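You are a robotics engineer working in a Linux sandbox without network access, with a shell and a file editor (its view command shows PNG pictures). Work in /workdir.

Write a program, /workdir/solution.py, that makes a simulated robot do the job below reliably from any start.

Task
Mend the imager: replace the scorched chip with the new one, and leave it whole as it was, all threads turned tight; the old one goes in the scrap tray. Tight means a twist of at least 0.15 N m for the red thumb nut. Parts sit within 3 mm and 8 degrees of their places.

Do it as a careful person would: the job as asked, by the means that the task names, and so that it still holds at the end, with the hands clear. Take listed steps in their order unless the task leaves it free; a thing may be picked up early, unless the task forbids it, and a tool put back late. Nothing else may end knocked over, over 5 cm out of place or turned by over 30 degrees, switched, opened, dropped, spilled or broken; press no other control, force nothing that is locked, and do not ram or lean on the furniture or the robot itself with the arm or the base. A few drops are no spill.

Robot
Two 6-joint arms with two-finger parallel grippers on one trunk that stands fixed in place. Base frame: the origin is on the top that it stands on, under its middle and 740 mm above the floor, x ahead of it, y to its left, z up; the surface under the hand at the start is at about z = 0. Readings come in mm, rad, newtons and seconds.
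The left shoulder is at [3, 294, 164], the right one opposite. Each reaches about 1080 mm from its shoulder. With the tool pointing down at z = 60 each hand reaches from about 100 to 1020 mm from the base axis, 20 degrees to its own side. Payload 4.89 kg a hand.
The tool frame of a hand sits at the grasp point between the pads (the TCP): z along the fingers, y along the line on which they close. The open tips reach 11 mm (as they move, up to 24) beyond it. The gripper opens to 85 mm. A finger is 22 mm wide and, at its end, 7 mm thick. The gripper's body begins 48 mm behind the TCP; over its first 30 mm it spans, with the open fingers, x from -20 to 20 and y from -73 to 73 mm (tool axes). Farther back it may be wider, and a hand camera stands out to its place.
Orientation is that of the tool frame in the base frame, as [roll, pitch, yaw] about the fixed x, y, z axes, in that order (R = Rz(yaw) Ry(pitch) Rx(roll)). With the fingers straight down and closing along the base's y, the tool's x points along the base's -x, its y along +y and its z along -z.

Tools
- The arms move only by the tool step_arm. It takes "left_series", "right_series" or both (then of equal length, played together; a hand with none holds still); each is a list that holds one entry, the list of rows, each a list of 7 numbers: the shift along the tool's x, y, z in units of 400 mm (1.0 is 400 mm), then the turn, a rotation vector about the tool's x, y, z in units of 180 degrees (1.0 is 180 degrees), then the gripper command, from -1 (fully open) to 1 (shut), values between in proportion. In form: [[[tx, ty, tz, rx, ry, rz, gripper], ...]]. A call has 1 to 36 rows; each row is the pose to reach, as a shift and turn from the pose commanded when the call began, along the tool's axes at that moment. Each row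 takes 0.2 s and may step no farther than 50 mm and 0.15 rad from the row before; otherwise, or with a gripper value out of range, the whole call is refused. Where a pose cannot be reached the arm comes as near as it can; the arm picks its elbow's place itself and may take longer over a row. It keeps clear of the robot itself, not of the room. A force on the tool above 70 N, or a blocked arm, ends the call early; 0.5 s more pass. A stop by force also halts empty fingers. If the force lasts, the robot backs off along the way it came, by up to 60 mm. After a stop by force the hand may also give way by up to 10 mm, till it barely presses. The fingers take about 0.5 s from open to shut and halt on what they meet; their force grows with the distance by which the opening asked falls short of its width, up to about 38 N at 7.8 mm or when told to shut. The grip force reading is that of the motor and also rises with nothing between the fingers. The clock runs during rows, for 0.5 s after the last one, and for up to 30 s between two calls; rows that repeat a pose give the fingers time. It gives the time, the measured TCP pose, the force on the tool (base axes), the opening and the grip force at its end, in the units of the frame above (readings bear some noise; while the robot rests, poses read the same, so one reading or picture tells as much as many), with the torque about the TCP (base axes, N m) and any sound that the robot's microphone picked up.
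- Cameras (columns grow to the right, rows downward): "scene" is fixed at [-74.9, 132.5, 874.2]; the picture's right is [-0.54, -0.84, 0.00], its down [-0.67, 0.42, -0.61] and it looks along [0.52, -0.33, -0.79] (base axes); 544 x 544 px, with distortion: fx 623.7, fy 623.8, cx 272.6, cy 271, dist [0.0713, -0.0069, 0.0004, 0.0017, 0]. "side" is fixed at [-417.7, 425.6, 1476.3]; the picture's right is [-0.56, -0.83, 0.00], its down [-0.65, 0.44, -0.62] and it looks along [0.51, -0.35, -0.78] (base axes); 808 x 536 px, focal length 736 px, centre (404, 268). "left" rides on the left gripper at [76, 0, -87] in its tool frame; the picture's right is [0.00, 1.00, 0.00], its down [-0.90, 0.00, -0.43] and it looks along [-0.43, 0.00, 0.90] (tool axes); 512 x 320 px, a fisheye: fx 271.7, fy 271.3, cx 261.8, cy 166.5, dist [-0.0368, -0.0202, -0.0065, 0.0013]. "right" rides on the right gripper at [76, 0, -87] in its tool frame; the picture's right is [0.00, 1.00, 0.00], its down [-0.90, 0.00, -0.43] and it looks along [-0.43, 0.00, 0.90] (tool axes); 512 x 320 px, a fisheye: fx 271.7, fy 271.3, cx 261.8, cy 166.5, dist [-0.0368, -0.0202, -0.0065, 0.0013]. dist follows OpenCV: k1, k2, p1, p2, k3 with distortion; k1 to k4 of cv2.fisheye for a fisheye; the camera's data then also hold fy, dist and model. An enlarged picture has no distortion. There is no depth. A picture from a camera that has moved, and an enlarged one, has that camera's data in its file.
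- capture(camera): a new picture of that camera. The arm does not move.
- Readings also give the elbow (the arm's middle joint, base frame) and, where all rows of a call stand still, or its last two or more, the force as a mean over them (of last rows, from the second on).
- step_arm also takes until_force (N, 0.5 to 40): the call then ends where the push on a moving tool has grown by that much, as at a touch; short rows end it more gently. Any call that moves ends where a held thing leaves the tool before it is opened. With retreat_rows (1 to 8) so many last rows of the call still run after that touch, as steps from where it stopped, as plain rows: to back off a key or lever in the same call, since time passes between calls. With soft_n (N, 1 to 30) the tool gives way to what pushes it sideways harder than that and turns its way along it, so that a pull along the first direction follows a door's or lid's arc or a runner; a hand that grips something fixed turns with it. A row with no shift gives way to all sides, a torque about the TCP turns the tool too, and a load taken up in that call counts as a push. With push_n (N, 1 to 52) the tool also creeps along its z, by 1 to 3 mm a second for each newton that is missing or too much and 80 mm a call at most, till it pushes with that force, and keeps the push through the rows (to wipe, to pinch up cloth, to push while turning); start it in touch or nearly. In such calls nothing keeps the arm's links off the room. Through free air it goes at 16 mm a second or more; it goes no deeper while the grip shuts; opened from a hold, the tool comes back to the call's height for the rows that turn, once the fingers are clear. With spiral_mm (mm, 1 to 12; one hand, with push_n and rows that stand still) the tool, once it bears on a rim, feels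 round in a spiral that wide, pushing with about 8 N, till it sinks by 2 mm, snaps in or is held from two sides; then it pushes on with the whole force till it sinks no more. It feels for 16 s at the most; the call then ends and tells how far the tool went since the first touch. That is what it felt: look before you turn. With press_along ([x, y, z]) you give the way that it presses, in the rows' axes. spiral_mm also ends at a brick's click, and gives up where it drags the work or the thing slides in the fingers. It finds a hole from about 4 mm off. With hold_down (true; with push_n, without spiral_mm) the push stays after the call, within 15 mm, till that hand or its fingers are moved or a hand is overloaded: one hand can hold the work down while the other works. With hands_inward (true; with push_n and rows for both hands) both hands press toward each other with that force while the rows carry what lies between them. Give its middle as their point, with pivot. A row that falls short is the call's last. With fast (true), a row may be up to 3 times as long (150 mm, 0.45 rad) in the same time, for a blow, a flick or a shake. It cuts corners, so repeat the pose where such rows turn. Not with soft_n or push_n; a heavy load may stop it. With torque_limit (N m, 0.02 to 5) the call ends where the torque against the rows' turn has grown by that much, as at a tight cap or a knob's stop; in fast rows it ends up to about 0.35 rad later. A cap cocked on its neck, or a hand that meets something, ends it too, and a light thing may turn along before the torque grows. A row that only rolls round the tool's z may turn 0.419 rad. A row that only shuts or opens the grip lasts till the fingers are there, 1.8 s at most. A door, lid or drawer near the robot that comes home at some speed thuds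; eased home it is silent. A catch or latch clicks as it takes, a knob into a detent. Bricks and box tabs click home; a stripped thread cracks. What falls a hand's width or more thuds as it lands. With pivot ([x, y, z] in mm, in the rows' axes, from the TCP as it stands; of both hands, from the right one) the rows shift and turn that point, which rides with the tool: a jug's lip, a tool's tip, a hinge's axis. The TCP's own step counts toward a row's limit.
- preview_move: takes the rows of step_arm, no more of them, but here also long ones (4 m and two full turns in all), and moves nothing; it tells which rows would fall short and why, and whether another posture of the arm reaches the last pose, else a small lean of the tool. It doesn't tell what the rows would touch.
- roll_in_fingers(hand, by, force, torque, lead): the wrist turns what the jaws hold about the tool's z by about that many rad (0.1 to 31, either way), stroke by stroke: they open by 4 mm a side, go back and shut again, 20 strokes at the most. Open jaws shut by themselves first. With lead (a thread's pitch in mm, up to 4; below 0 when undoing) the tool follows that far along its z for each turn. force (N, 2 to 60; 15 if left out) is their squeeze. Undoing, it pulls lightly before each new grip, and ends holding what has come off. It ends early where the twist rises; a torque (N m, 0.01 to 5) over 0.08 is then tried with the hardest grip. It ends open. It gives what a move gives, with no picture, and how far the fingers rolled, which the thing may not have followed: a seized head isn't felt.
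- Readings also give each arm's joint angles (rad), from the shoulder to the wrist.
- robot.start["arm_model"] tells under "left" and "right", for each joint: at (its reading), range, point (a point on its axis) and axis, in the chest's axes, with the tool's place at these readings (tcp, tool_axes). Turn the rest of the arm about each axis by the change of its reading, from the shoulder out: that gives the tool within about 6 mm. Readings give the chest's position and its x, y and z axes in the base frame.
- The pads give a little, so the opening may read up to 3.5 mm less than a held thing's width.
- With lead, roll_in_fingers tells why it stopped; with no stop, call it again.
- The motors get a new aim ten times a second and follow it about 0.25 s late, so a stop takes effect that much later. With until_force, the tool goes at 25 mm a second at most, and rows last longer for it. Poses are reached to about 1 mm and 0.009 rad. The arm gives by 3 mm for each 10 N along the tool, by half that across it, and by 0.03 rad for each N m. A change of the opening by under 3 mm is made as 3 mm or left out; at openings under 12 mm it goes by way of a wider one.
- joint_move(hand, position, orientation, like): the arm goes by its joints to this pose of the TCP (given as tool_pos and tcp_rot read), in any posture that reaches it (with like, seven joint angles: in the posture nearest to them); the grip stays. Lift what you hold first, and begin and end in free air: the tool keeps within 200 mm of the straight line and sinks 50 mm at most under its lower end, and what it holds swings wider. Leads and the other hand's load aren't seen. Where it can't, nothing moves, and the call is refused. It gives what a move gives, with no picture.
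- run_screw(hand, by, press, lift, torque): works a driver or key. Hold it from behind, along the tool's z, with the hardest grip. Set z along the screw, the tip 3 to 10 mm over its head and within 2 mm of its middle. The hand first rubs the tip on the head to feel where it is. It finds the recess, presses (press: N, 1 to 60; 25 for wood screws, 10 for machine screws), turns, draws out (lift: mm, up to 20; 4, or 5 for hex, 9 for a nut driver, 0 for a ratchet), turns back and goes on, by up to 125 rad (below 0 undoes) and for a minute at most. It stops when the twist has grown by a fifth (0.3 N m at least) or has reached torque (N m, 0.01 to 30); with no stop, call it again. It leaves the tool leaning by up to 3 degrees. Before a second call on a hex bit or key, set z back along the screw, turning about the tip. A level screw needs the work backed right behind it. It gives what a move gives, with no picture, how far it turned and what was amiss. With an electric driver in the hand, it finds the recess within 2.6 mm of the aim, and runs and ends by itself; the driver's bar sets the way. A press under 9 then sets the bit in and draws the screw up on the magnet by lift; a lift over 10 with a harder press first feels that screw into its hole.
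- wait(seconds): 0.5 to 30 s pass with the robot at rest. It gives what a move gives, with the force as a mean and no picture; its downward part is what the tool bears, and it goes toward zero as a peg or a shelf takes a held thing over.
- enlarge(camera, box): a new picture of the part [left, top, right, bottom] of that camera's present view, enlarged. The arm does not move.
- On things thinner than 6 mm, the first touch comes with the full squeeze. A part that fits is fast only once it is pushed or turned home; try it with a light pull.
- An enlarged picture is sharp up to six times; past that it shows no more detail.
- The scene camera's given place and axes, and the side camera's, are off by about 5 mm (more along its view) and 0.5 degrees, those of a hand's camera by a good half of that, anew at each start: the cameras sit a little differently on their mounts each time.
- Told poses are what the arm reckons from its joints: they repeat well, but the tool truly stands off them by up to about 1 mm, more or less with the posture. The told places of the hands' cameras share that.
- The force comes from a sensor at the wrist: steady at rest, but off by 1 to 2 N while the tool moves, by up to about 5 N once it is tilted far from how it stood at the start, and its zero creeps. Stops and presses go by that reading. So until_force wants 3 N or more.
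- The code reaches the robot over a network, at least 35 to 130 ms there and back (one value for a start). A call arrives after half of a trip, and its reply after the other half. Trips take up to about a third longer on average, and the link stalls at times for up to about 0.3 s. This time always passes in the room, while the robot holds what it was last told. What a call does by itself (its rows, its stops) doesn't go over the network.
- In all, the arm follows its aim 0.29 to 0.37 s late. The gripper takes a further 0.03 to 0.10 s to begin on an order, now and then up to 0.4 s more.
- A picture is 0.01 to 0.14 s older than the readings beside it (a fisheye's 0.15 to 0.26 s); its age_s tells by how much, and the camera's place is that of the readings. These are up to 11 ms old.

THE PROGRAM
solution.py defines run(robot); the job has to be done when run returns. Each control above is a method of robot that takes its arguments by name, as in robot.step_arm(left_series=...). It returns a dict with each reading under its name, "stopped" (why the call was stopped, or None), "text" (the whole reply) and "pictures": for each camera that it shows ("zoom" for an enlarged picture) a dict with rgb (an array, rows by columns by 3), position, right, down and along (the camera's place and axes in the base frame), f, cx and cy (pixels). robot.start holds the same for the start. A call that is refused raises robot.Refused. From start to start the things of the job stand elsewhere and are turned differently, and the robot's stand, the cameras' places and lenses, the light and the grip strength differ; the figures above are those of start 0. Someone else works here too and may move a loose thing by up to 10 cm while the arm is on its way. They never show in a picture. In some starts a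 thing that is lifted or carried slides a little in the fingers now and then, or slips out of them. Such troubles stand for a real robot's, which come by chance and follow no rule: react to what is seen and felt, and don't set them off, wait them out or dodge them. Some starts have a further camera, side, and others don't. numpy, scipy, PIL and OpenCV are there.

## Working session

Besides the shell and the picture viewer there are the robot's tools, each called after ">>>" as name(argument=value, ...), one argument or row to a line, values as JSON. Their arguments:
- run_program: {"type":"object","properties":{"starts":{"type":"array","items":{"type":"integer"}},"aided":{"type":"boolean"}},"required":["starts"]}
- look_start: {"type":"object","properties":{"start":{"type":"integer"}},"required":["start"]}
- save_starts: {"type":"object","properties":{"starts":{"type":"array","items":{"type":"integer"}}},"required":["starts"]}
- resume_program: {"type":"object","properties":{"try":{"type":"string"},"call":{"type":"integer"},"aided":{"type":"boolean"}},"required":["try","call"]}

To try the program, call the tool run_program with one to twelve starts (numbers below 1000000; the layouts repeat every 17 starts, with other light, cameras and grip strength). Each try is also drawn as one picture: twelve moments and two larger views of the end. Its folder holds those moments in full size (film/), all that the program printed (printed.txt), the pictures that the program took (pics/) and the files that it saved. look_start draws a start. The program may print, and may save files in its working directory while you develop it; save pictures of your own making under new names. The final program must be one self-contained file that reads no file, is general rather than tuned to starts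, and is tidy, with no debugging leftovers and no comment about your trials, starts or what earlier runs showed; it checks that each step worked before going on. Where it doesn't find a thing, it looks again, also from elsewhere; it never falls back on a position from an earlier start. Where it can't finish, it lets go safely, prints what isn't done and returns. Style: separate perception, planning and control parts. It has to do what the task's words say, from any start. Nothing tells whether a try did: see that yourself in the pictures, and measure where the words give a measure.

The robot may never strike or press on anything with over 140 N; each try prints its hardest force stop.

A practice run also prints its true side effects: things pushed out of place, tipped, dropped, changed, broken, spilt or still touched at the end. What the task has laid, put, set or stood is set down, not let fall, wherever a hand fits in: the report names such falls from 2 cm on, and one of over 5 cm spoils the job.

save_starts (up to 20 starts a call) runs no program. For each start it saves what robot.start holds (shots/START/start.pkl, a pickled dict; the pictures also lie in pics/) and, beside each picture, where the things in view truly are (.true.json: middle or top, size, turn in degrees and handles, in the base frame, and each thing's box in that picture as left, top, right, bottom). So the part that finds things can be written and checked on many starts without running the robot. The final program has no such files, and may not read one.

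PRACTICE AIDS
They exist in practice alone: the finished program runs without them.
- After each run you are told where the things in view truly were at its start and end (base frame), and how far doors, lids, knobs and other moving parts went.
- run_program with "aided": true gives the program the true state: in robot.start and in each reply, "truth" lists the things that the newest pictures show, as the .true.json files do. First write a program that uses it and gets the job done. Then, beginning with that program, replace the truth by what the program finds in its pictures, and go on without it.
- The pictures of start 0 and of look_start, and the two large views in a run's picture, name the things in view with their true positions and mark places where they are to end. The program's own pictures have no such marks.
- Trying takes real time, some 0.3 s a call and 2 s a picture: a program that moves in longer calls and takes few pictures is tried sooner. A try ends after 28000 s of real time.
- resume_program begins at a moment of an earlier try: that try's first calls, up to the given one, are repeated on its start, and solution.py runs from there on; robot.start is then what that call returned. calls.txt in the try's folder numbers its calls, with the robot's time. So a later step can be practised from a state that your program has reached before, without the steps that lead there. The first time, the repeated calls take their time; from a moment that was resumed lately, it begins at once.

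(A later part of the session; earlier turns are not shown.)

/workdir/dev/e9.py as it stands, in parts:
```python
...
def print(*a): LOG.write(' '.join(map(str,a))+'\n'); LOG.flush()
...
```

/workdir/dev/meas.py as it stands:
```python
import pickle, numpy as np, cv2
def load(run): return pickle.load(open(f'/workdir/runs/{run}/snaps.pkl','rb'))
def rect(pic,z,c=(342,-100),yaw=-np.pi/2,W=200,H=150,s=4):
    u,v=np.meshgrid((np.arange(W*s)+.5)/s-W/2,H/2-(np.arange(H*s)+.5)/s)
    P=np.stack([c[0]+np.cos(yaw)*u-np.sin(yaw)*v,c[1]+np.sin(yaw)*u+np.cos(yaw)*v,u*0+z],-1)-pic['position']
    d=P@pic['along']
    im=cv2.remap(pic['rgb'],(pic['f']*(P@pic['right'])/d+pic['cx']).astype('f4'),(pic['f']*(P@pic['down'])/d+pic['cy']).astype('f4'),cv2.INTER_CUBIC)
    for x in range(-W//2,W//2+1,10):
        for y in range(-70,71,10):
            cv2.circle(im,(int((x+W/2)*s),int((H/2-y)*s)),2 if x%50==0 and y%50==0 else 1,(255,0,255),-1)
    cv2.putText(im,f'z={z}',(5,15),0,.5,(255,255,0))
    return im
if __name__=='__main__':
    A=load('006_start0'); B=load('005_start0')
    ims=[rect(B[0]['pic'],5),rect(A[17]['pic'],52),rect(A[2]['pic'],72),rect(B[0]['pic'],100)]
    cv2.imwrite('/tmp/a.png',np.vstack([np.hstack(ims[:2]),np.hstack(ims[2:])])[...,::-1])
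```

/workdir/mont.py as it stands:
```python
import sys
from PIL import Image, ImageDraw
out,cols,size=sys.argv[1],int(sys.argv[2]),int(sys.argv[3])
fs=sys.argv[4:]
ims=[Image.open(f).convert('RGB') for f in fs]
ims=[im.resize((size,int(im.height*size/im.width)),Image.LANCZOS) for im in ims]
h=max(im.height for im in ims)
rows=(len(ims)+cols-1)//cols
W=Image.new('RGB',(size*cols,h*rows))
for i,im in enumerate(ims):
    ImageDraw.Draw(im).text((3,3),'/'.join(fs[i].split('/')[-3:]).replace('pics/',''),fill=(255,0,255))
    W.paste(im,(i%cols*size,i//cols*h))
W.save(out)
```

View /workdir/runs/012_start13/film.png

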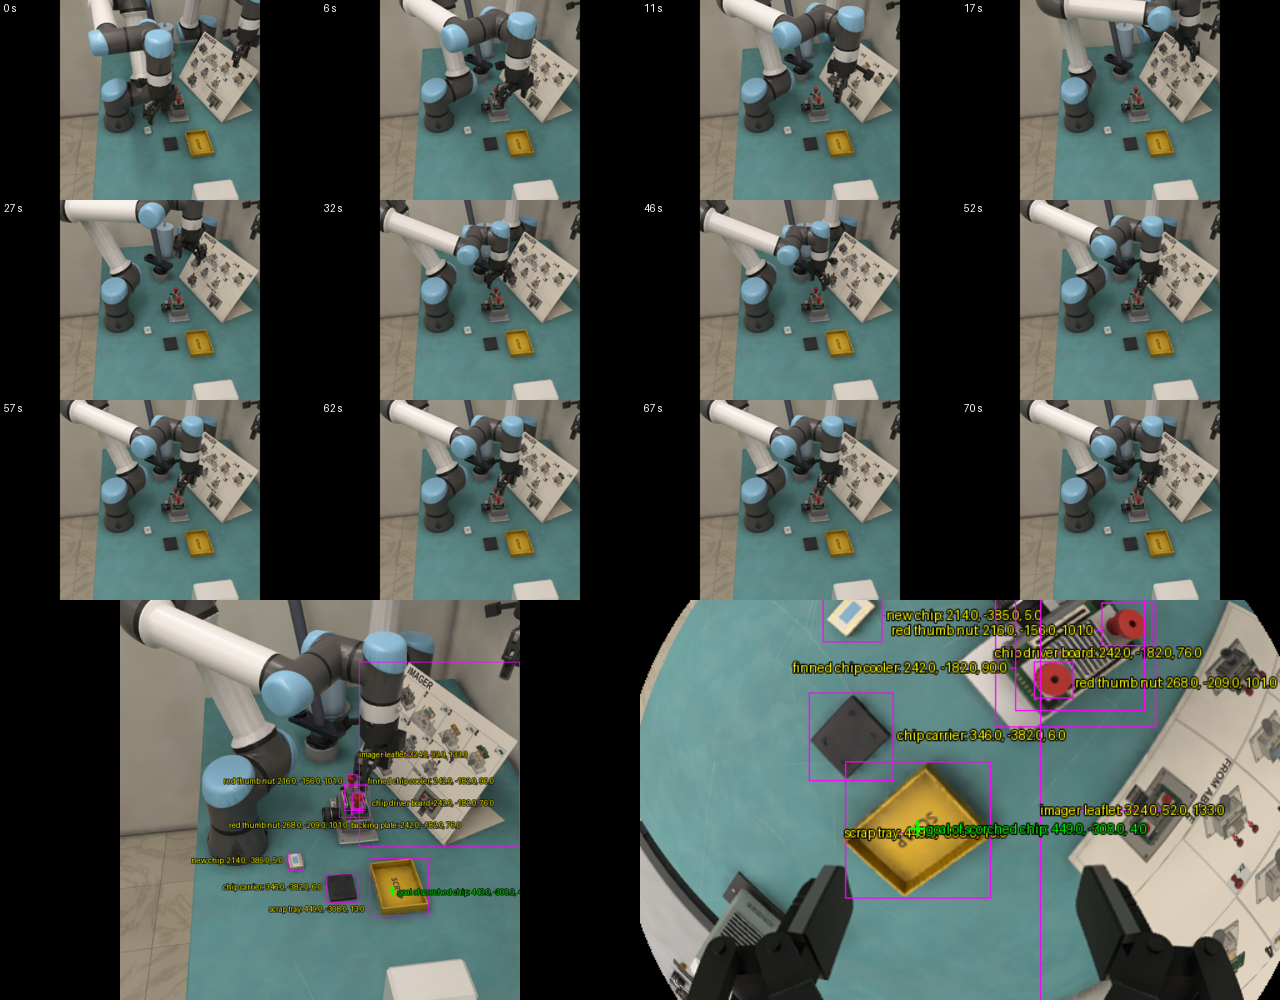

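```bash
cd /workdir; for s in 0 1 2 3 4 5 6 7 8 9 10 13; do echo "-- $s"; grep -E 'STOP|^left' runs/012_start$s/log.txt | cut -c1-110; done; ls shots/13/pics; python3 - <<'EOF'
import pickle,cv2,numpy as np
ims=[]
for s in range(17):
    d=pickle.load(open(f'shots/{s}/start.pkl','rb')); p=d['pictures'].get('side')
    im=cv2.resize(p['rgb'],(538,357)) if p else np.zeros((357,538,3),np.uint8)
    cv2.putText(im,str(s),(5,25),0,.9,(255,0,255),2); ims.append(im)
ims.append(ims[0]*0)
cv2.imwrite('pics/m.png',np.vstack([np.hstack(ims[i:i+3]) for i in range(0,9,3)])[...,::-1])
cv2.imwrite('pics/m2.png',np.vstack([np.hstack(ims[i:i+3]) for i in range(9,18,3)])[...,::-1])
EOF
```

```text
-- 0
left 1.5 [-0.2 -0.2  0.2] -0.427 [0.428, 0.297, 0.0, 1.091, 1.386, 1.571, 0.428]
left 4.5 [-0.4 -0.8  0.4] -0.003 [-0.113, -0.258, 0.0, 1.655, 1.395, 1.569, 0.003]
-- 1
left 1.7 [-0.4  0.4 -0.8] -0.521 [0.52, 0.417, 0.0, 0.927, 1.342, 1.571, 0.52]
STOP stopped in row 3 (left hand): the arm was blocked; the commanded pose is now the measured one
left 2.9 [ 106.6 -324.4   -0.9] -0.491 [0.489, 0.358, 0.0, 1.009, 1.368, 1.576, 0.492]
-- 2
left 1.7 [-0.2  0.  -0.1] -0.014 [0.012, -0.38, 0.0, 1.735, 1.354, 1.573, 0.012]
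STOP stopped in row 4 (left hand): the arm was blocked (forearm on something outside); the commanded pose is n
left 3.8 [-26.7 -22.5   0.6] -0.014 [-0.061, -0.309, 0.0, 1.689, 1.381, 1.569, 0.016]
-- 3
left 1.7 [-0.1  0.2  0.1] -0.653 [0.656, 0.325, 0.0, 1.052, 1.379, 1.571, 0.654]
STOP stopped in row 6 (left hand): the arm was blocked; the commanded pose is now the measured one
left 3.4 [  40.7 -248.1    0.4] -0.44 [0.415, 0.099, 0.0, 1.33, 1.429, 1.566, 0.44]
STOP stopped in row 10 (left hand): the arm was blocked (hand on the other arm); the commanded pose is now the
-- 4
left 1.5 [-0.2 -0.1 -0.3] -0.488 [0.489, 0.375, 0.0, 0.984, 1.36, 1.571, 0.489]
left 4.6 [-0.3  0.1  0. ] 0.001 [-0.113, -0.258, 0.0, 1.655, 1.395, 1.571, -0.002]
-- 5
left 1.4 [ 0.  -0.3 -0.1] -0.676 [0.675, 0.353, 0.0, 1.016, 1.368, 1.569, 0.675]
STOP stopped in row 6 (left hand): the arm was blocked; the commanded pose is now the measured one
left 3.1 [  40.7 -248.9    0.3] -0.441 [0.415, 0.101, 0.0, 1.326, 1.428, 1.564, 0.442]
-- 6
left 1.8 [-0.4 -0.2  0. ] -0.014 [0.014, -0.379, 0.0, 1.737, 1.358, 1.569, 0.014]
STOP stopped in row 4 (left hand): the arm was blocked (forearm on something outside); the commanded pose is n
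left 3.8 [-26.9 -22.9   0.5] -0.017 [-0.061, -0.309, 0.0, 1.689, 1.381, 1.567, 0.019]
-- 7
left 1.7 [-0.1  0.1  0.1] -0.523 [0.524, 0.422, 0.0, 0.916, 1.339, 1.571, 0.525]
STOP stopped in row 3 (left hand): the arm was blocked; the commanded pose is now the measured one
left 2.8 [ 1.066e+02 -3.249e+02  1.000e-01] -0.496 [0.487, 0.358, 0.0, 1.009, 1.367, 1.569, 0.496]
-- 8
left 1.7 [-0.3  0.1  0. ] -0.591 [0.592, 0.243, 0.0, 1.161, 1.403, 1.571, 0.59]
STOP stopped in row 5 (left hand): the arm was blocked; the commanded pose is now the measured one
left 3.9 [ 2.770e+01 -2.524e+02  1.000e-01] -0.451 [0.431, 0.08, 0.0, 1.353, 1.435, 1.56, 0.45]
-- 9
left 1.5 [-0.1  0.1 -0.3] -0.636 [0.634, 0.298, 0.0, 1.089, 1.388, 1.573, 0.634]
STOP stopped in row 6 (left hand): the arm was blocked (forearm on something outside); the commanded pose is n
left 3.8 [  28.4 -253.6   -0.5] -0.445 [0.431, 0.079, 0.0, 1.356, 1.442, 1.557, 0.445]
-- 10
left 1.7 [-0.1  0.1  0.2] -0.613 [0.613, 0.271, 0.0, 1.122, 1.393, 1.571, 0.613]
STOP stopped in row 5 (left hand): the arm was blocked; the commanded pose is now the measured one
left 4.0 [ 3.030e+01 -2.533e+02  1.000e-01] -0.452 [0.431, 0.086, 0.0, 1.346, 1.433, 1.564, 0.454]
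-- 13
left 1.5 [-0.2  0.1  0. ] -0.656 [0.656, 0.325, 0.0, 1.052, 1.377, 1.571, 0.656]
STOP stopped in row 6 (left hand): the arm was blocked; the commanded pose is now the measured one
left 3.1 [  39.7 -248.    -0.4] -0.432 [0.414, 0.094, 0.0, 1.339, 1.436, 1.559, 0.433]
STOP stopped in row 10 (left hand): the arm was blocked (hand on the other arm); the commanded pose is now the
STOP stopped in row 2 (left hand): the arm was blocked (forearm on something outside); the commanded pose is n
000_left.json
000_left.png
000_left.true.json
000_right.json
000_right.png
000_right.true.json
000_scene.json
000_scene.png
000_scene.true.json
000_side.json
000_side.png
000_side.true.json
```

View /workdir/pics/m.png

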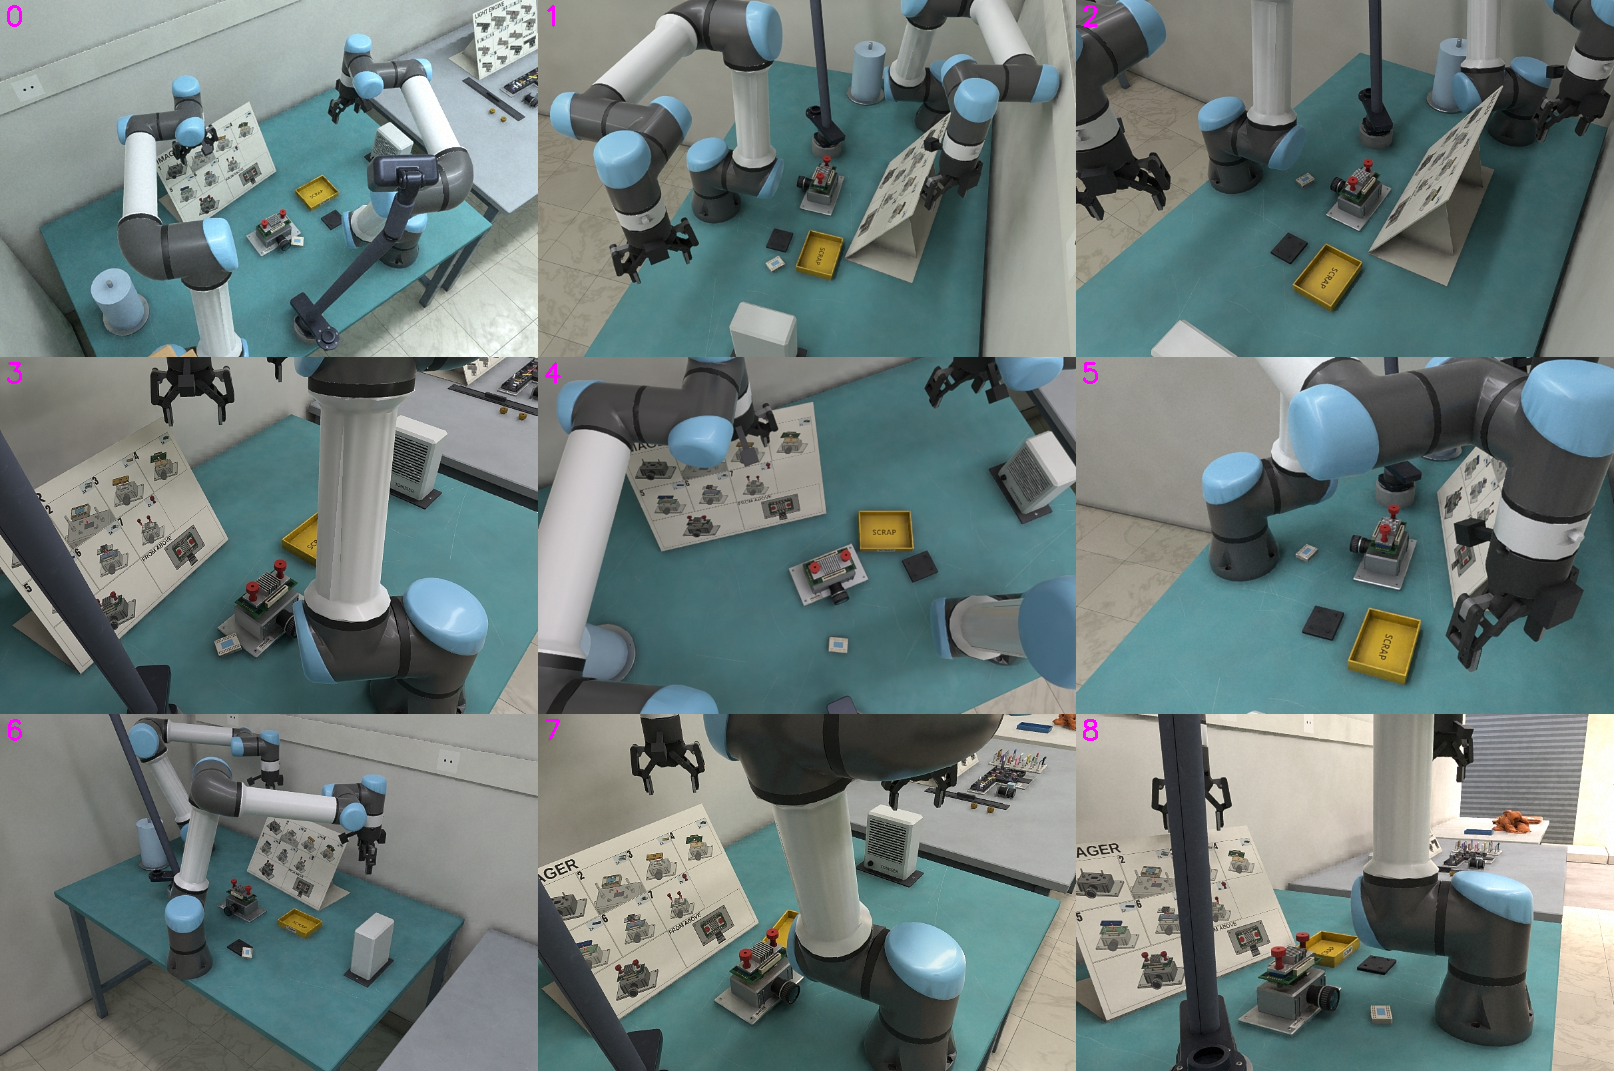

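View /workdir/pics/m2.png

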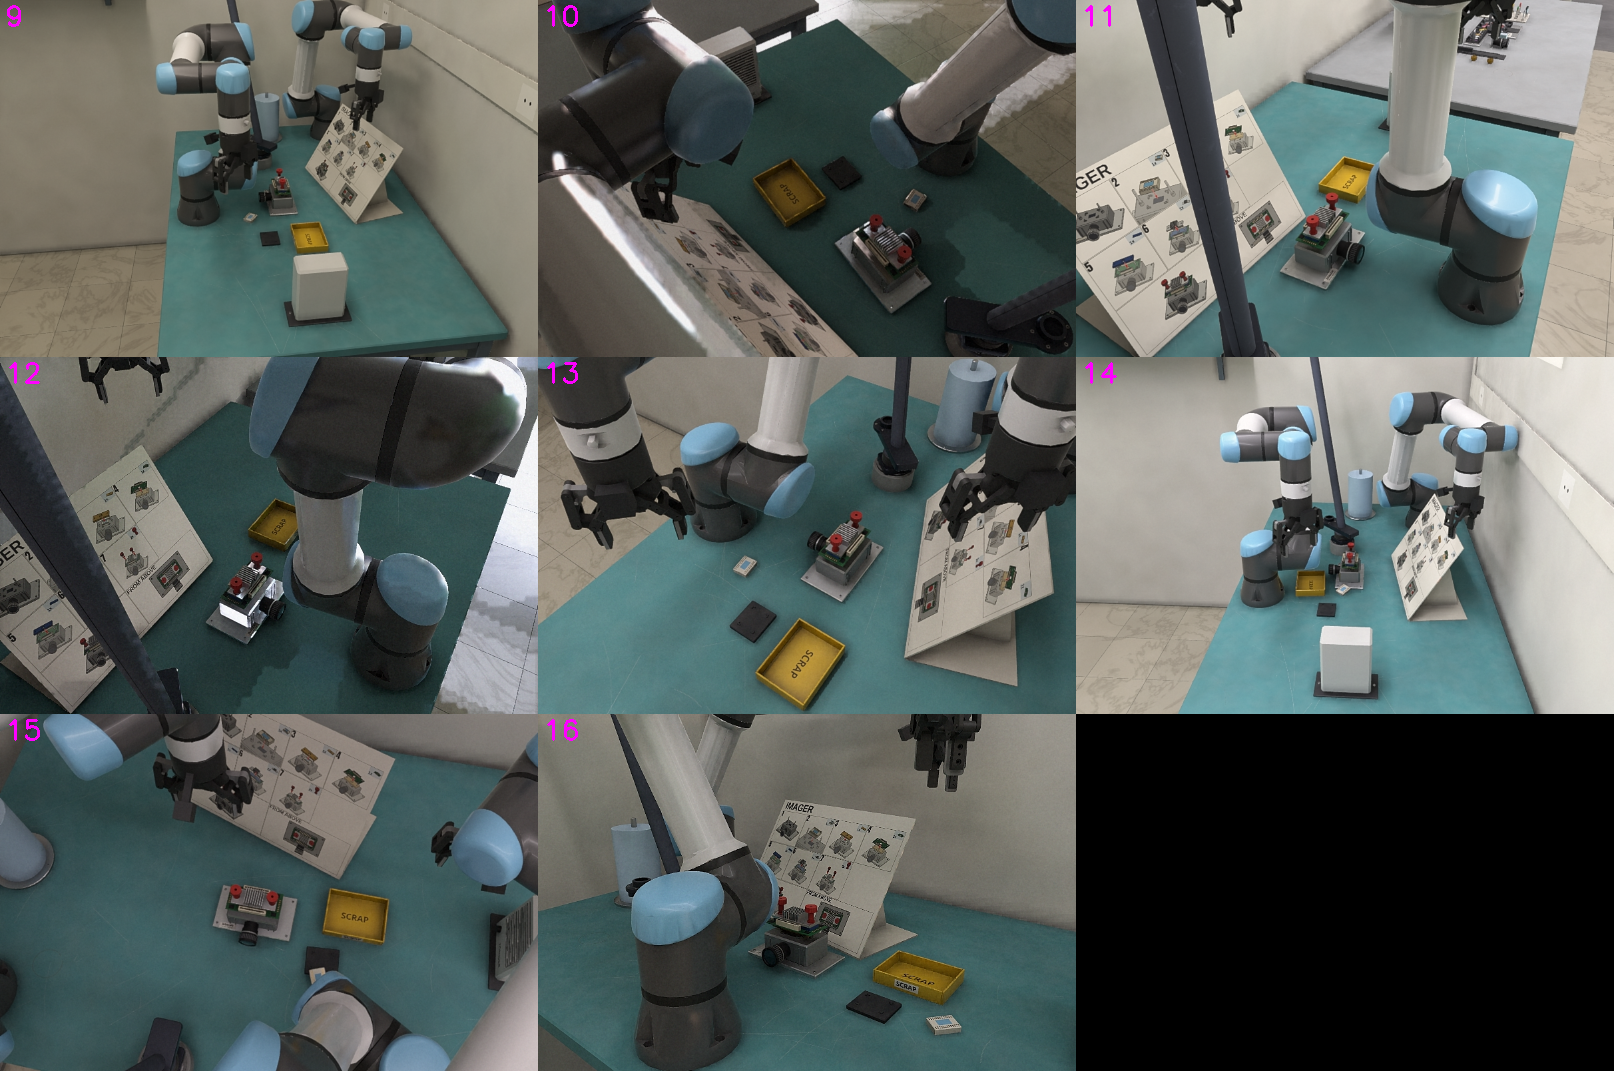

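```bash
cd /workdir; python3 - <<'EOF'
import pickle,cv2,numpy as np
rows=[]
for s in (10,5,0):
    d=pickle.load(open(f'runs/012_start{s}/survey.pkl','rb')); S=d['snaps']
    if s==10:
        for k in (0,1,12): print({a:(b.shape if a=='rgb' else b) for a,b in S[k]['pic'].items()})
    rows.append(np.hstack([cv2.resize(S[k]['pic']['rgb'],(320,320),interpolation=cv2.INTER_AREA) for k in (0,2,6,8,10)]))
    if s==10: rows.append(np.hstack([cv2.resize(S[k]['pic']['rgb'],(320,200),interpolation=cv2.INTER_AREA) for k in (1,3,7,9,11)]))
cv2.imwrite('pics/m.png',np.vstack(rows)[...,::-1])
EOF
```

```text
{'position': array([ 376.3, -378.7,  426.1]), 'right': array([0.293 , 0.9561, 0.0029]), 'down': array([ 0.8626, -0.2657,  0.4304]), 'along': array([ 0.4122, -0.1236, -0.9027]), 'f': 299.4, 'cx': 260.1, 'cy': 271.2, 'age_s': 0.198, 'rgb': (512, 512, 3)}
{'position': array([ 376.3, -378.8,  426.1]), 'right': array([0.293 , 0.9561, 0.003 ]), 'down': array([ 0.8626, -0.2658,  0.4304]), 'along': array([ 0.4123, -0.1235, -0.9027]), 'f': 177.2, 'cx': 261.0, 'cy': 267.6, 'age_s': 0.202, 'rgb': (512, 512, 3)}
{'position': array([ 246.4, -105.8,  262.4]), 'right': array([ 5.830e-02, -9.983e-01,  8.000e-04]), 'down': array([-0.9026, -0.0524,  0.4274]), 'along': array([-0.4267, -0.0256, -0.904 ]), 'f': 608.5, 'cx': 261.1, 'cy': 302.4, 'age_s': 0.185, 'rgb': (512, 512, 3)}
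```

View /workdir/pics/m.png

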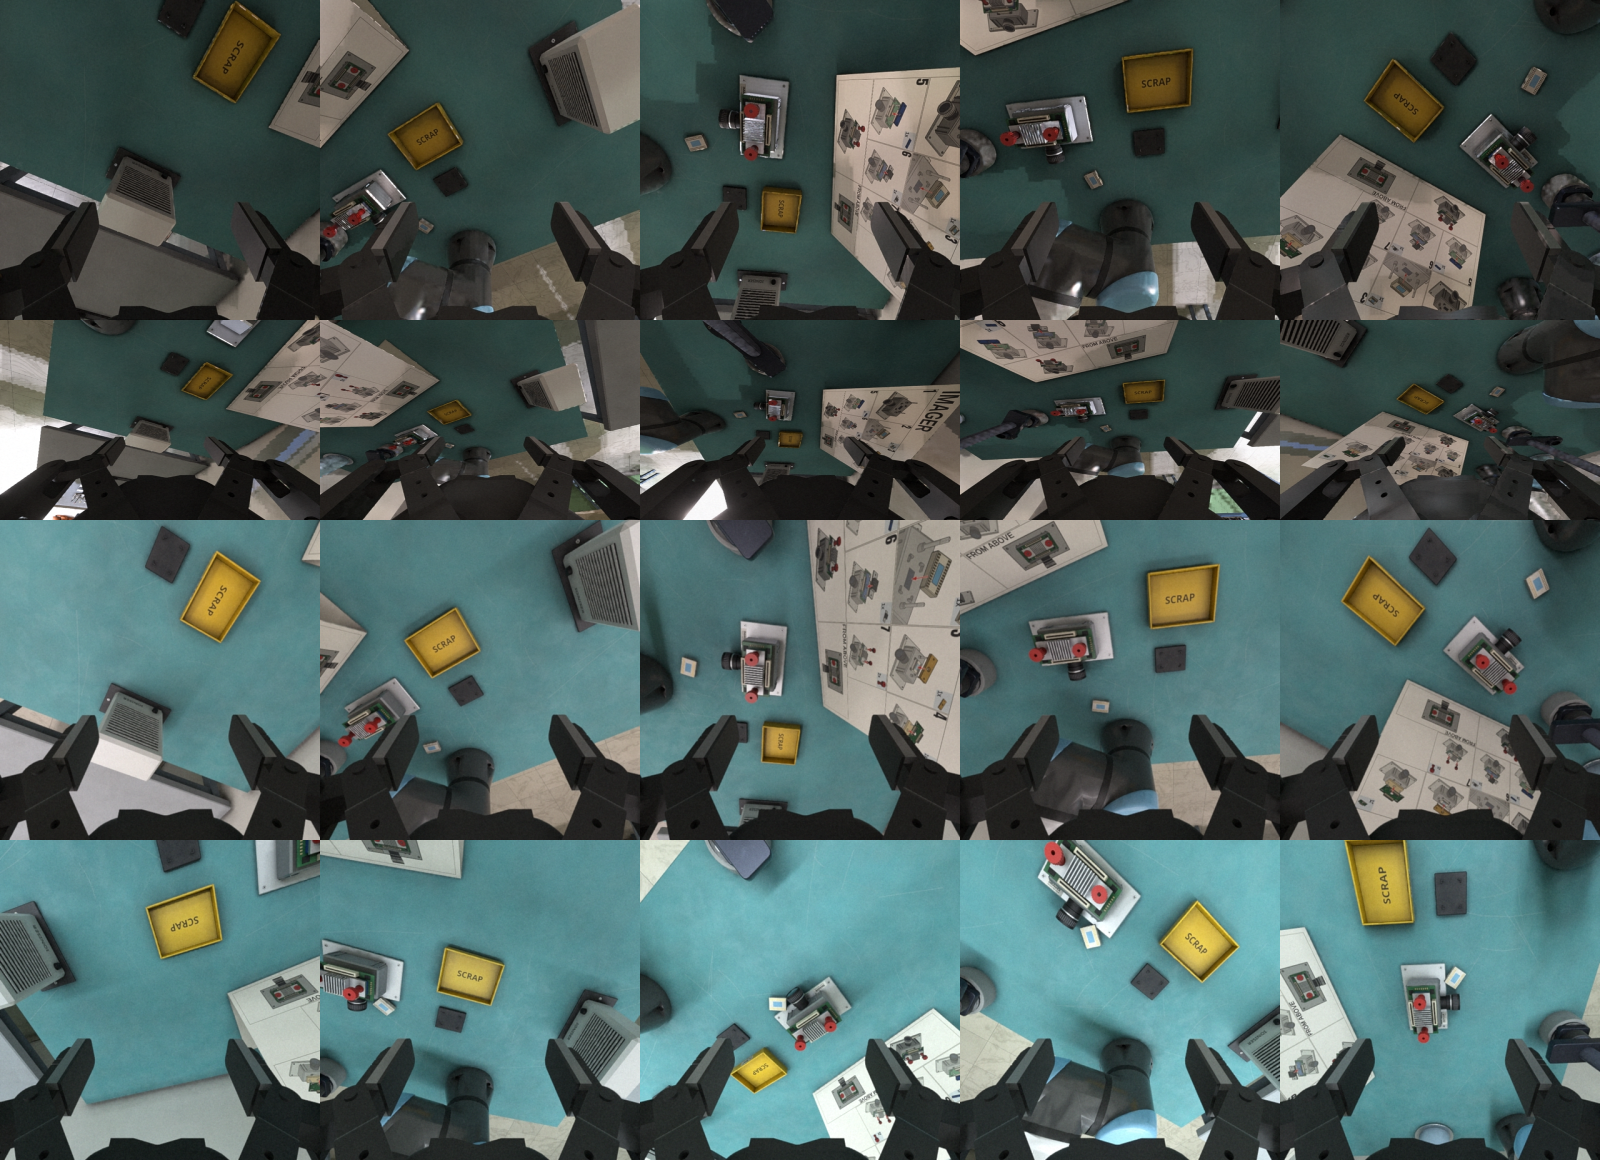

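```bash
cd /workdir; cat > dev/colours.py <<'EOF'
import sys,pickle; sys.path.insert(0,'dev')
from dims import *
np.set_printoptions(suppress=True,precision=2,linewidth=200)
def lc(c): c=np.asarray(c,float)+4; return np.array([np.log(c[0]/c[1]),np.log(c[2]/c[1])])
for s in (0,1,2,3,4,5,6,7,8,9,10,13):
    d=pickle.load(open(f'runs/012_start{s}/survey.pkl','rb')); S=d['snaps']
    for k in (8,12):
        rgb=cv2.GaussianBlur(S[k]['pic']['rgb'],(0,0),1.2).astype(float)+4
        a=np.log(rgb[...,0]/rgb[...,1]); b=np.log(rgb[...,2]/rgb[...,1])
        t=(a<-.25)&(abs(b)<.25)&(rgb[...,1]>30)
        red=a>.6; yel=(b<-.7)&(a>0)&(a<.5)
        f=lambda m:(np.median(rgb[m],0).astype(int),np.percentile(a[m],[2,50,98]),np.percentile(b[m],[2,50,98])) if m.any() else ''
        print(s,k,'table',*f(t),'red',*f(red)[1:],'yel',*f(yel)[1:])
EOF
python3 dev/colours.py; python3 mont.py pics/m.png 4 400 runs/006_start0/v_0[0-2]*.png runs/006_start0/v_0[5-7]*.png runs/006_start0/v_1[0-2]*.png runs/006_start0/v_1[5-7]*.png
```

```text
0 8 table [111 178 183] [-0.51 -0.46 -0.27] [0.   0.03 0.11] red [0.62 0.82 1.1 ] [-0.09 -0.02  0.  ] yel [0.08 0.13 0.26] [-1.86 -0.86 -0.71]
0 12 table [ 99 156 161] [-0.51 -0.46 -0.28] [-0.12  0.03  0.05] red [0.64 0.81 1.53] [-0.12 -0.02  0.  ] yel
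1 8 table [ 95 145 146] [-0.46 -0.41 -0.3 ] [-0.02  0.01  0.02] red [0.62 0.9  1.26] [-0.11 -0.06 -0.03] yel [0.14 0.19 0.31] [-1.73 -0.83 -0.71]
1 12 table [ 80 121 122] [-0.45 -0.41 -0.33] [-0.01  0.01  0.03] red [0.68 1.08 1.56] [-0.15 -0.1  -0.05] yel
2 8 table [ 73 106 106] [-0.42 -0.37 -0.28] [-0.02  0.01  0.13] red [0.62 0.93 1.25] [-0.12 -0.06 -0.02] yel [0.18 0.24 0.37] [-2.06 -0.89 -0.71]
2 12 table [ 69  99 100] [-0.41 -0.36 -0.28] [-0.01  0.01  0.03] red [0.69 1.09 1.59] [-0.17 -0.08 -0.02] yel
3 8 table [ 90 137 141] [-0.46 -0.42 -0.3 ] [0.   0.03 0.13] red [0.63 0.78 0.99] [-0.07 -0.01  0.01] yel [0.12 0.18 0.32] [-2.11 -0.8  -0.71]
3 12 table [ 79 121 125] [-0.46 -0.42 -0.31] [-0.15  0.03  0.05] red [0.66 1.01 1.37] [-0.12 -0.05  0.  ] yel
4 8 table [ 83 128 137] [-0.48 -0.43 -0.3 ] [0.03 0.06 0.14] red [0.64 0.93 1.19] [-0.05  0.    0.03] yel [0.16 0.19 0.29] [-1.7  -0.93 -0.72]
4 12 table [ 83 126 135] [-0.45 -0.42 -0.3 ] [-0.04  0.06  0.08] red [0.67 0.84 1.64] [-0.1   0.    0.04] yel [0.05 0.11 0.24] [-1.23 -0.79 -0.71]
5 8 table [ 81 118 120] [-0.42 -0.37 -0.29] [-0.01  0.02  0.04] red [0.62 0.89 1.21] [-0.11 -0.04  0.  ] yel [0.17 0.23 0.36] [-1.99 -0.82 -0.71]
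5 12 table [ 69 101 103] [-0.42 -0.37 -0.29] [-0.01  0.02  0.04] red [0.67 1.05 1.5 ] [-0.14 -0.06  0.  ] yel
6 8 table [ 76 116 122] [-0.47 -0.42 -0.3 ] [0.01 0.04 0.15] red [0.64 0.92 1.24] [-0.06 -0.02  0.02] yel [0.14 0.19 0.32] [-1.96 -0.88 -0.71]
6 12 table [ 66 101 106] [-0.46 -0.42 -0.33] [0.02 0.05 0.06] red [0.66 1.07 1.58] [-0.13 -0.05  0.  ] yel
7 8 table [ 90 134 133] [-0.45 -0.4  -0.29] [-0.03 -0.01  0.1 ] red [0.62 0.78 0.97] [-0.1  -0.06 -0.03] yel [0.13 0.19 0.32] [-1.89 -0.81 -0.71]
7 12 table [ 82 124 123] [-0.45 -0.41 -0.31] [-0.03 -0.01  0.01] red [0.67 1.   1.45] [-0.21 -0.09 -0.05] yel
8 8 table [ 93 135 130] [-0.41 -0.37 -0.29] [-0.06 -0.03 -0.02] red [0.62 0.88 1.19] [-0.14 -0.09 -0.06] yel [0.16 0.22 0.37] [-2.14 -0.85 -0.71]
8 12 table [ 76 110 107] [-0.42 -0.38 -0.3 ] [-0.05 -0.03 -0.02] red [0.67 1.08 1.53] [-0.2  -0.13 -0.08] yel
9 8 table [ 77 118 117] [-0.48 -0.43 -0.3 ] [-0.04 -0.01  0.08] red [0.61 0.74 0.93] [-0.12 -0.06 -0.03] yel [0.08 0.16 0.31] [-2.27 -0.83 -0.71]
9 12 table [ 73 113 112] [-0.48 -0.43 -0.31] [-0.07 -0.01  0.  ] red [0.66 0.96 1.44] [-0.16 -0.08 -0.05] yel
10 8 table [48 69 64] [-0.41 -0.35 -0.28] [-0.09 -0.06  0.  ] red [0.64 1.07 1.35] [-0.16 -0.1   0.03] yel [0.18 0.29 0.36] [-1.47 -1.04 -0.76]
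10 12 table [40 56 53] [-0.39 -0.34 -0.27] [-0.09 -0.05 -0.02] red [0.66 1.18 1.55] [-0.21 -0.12  0.04] yel
13 8 table [ 90 131 130] [-0.42 -0.38 -0.28] [-0.03 -0.01  0.11] red [0.61 0.78 0.97] [-0.13 -0.06 -0.04] yel [0.13 0.21 0.36] [-2.25 -0.81 -0.71]
13 12 table [ 69 101 100] [-0.43 -0.38 -0.29] [-0.03 -0.01  0.01] red [0.67 1.05 1.55] [-0.16 -0.09 -0.04] yel
```

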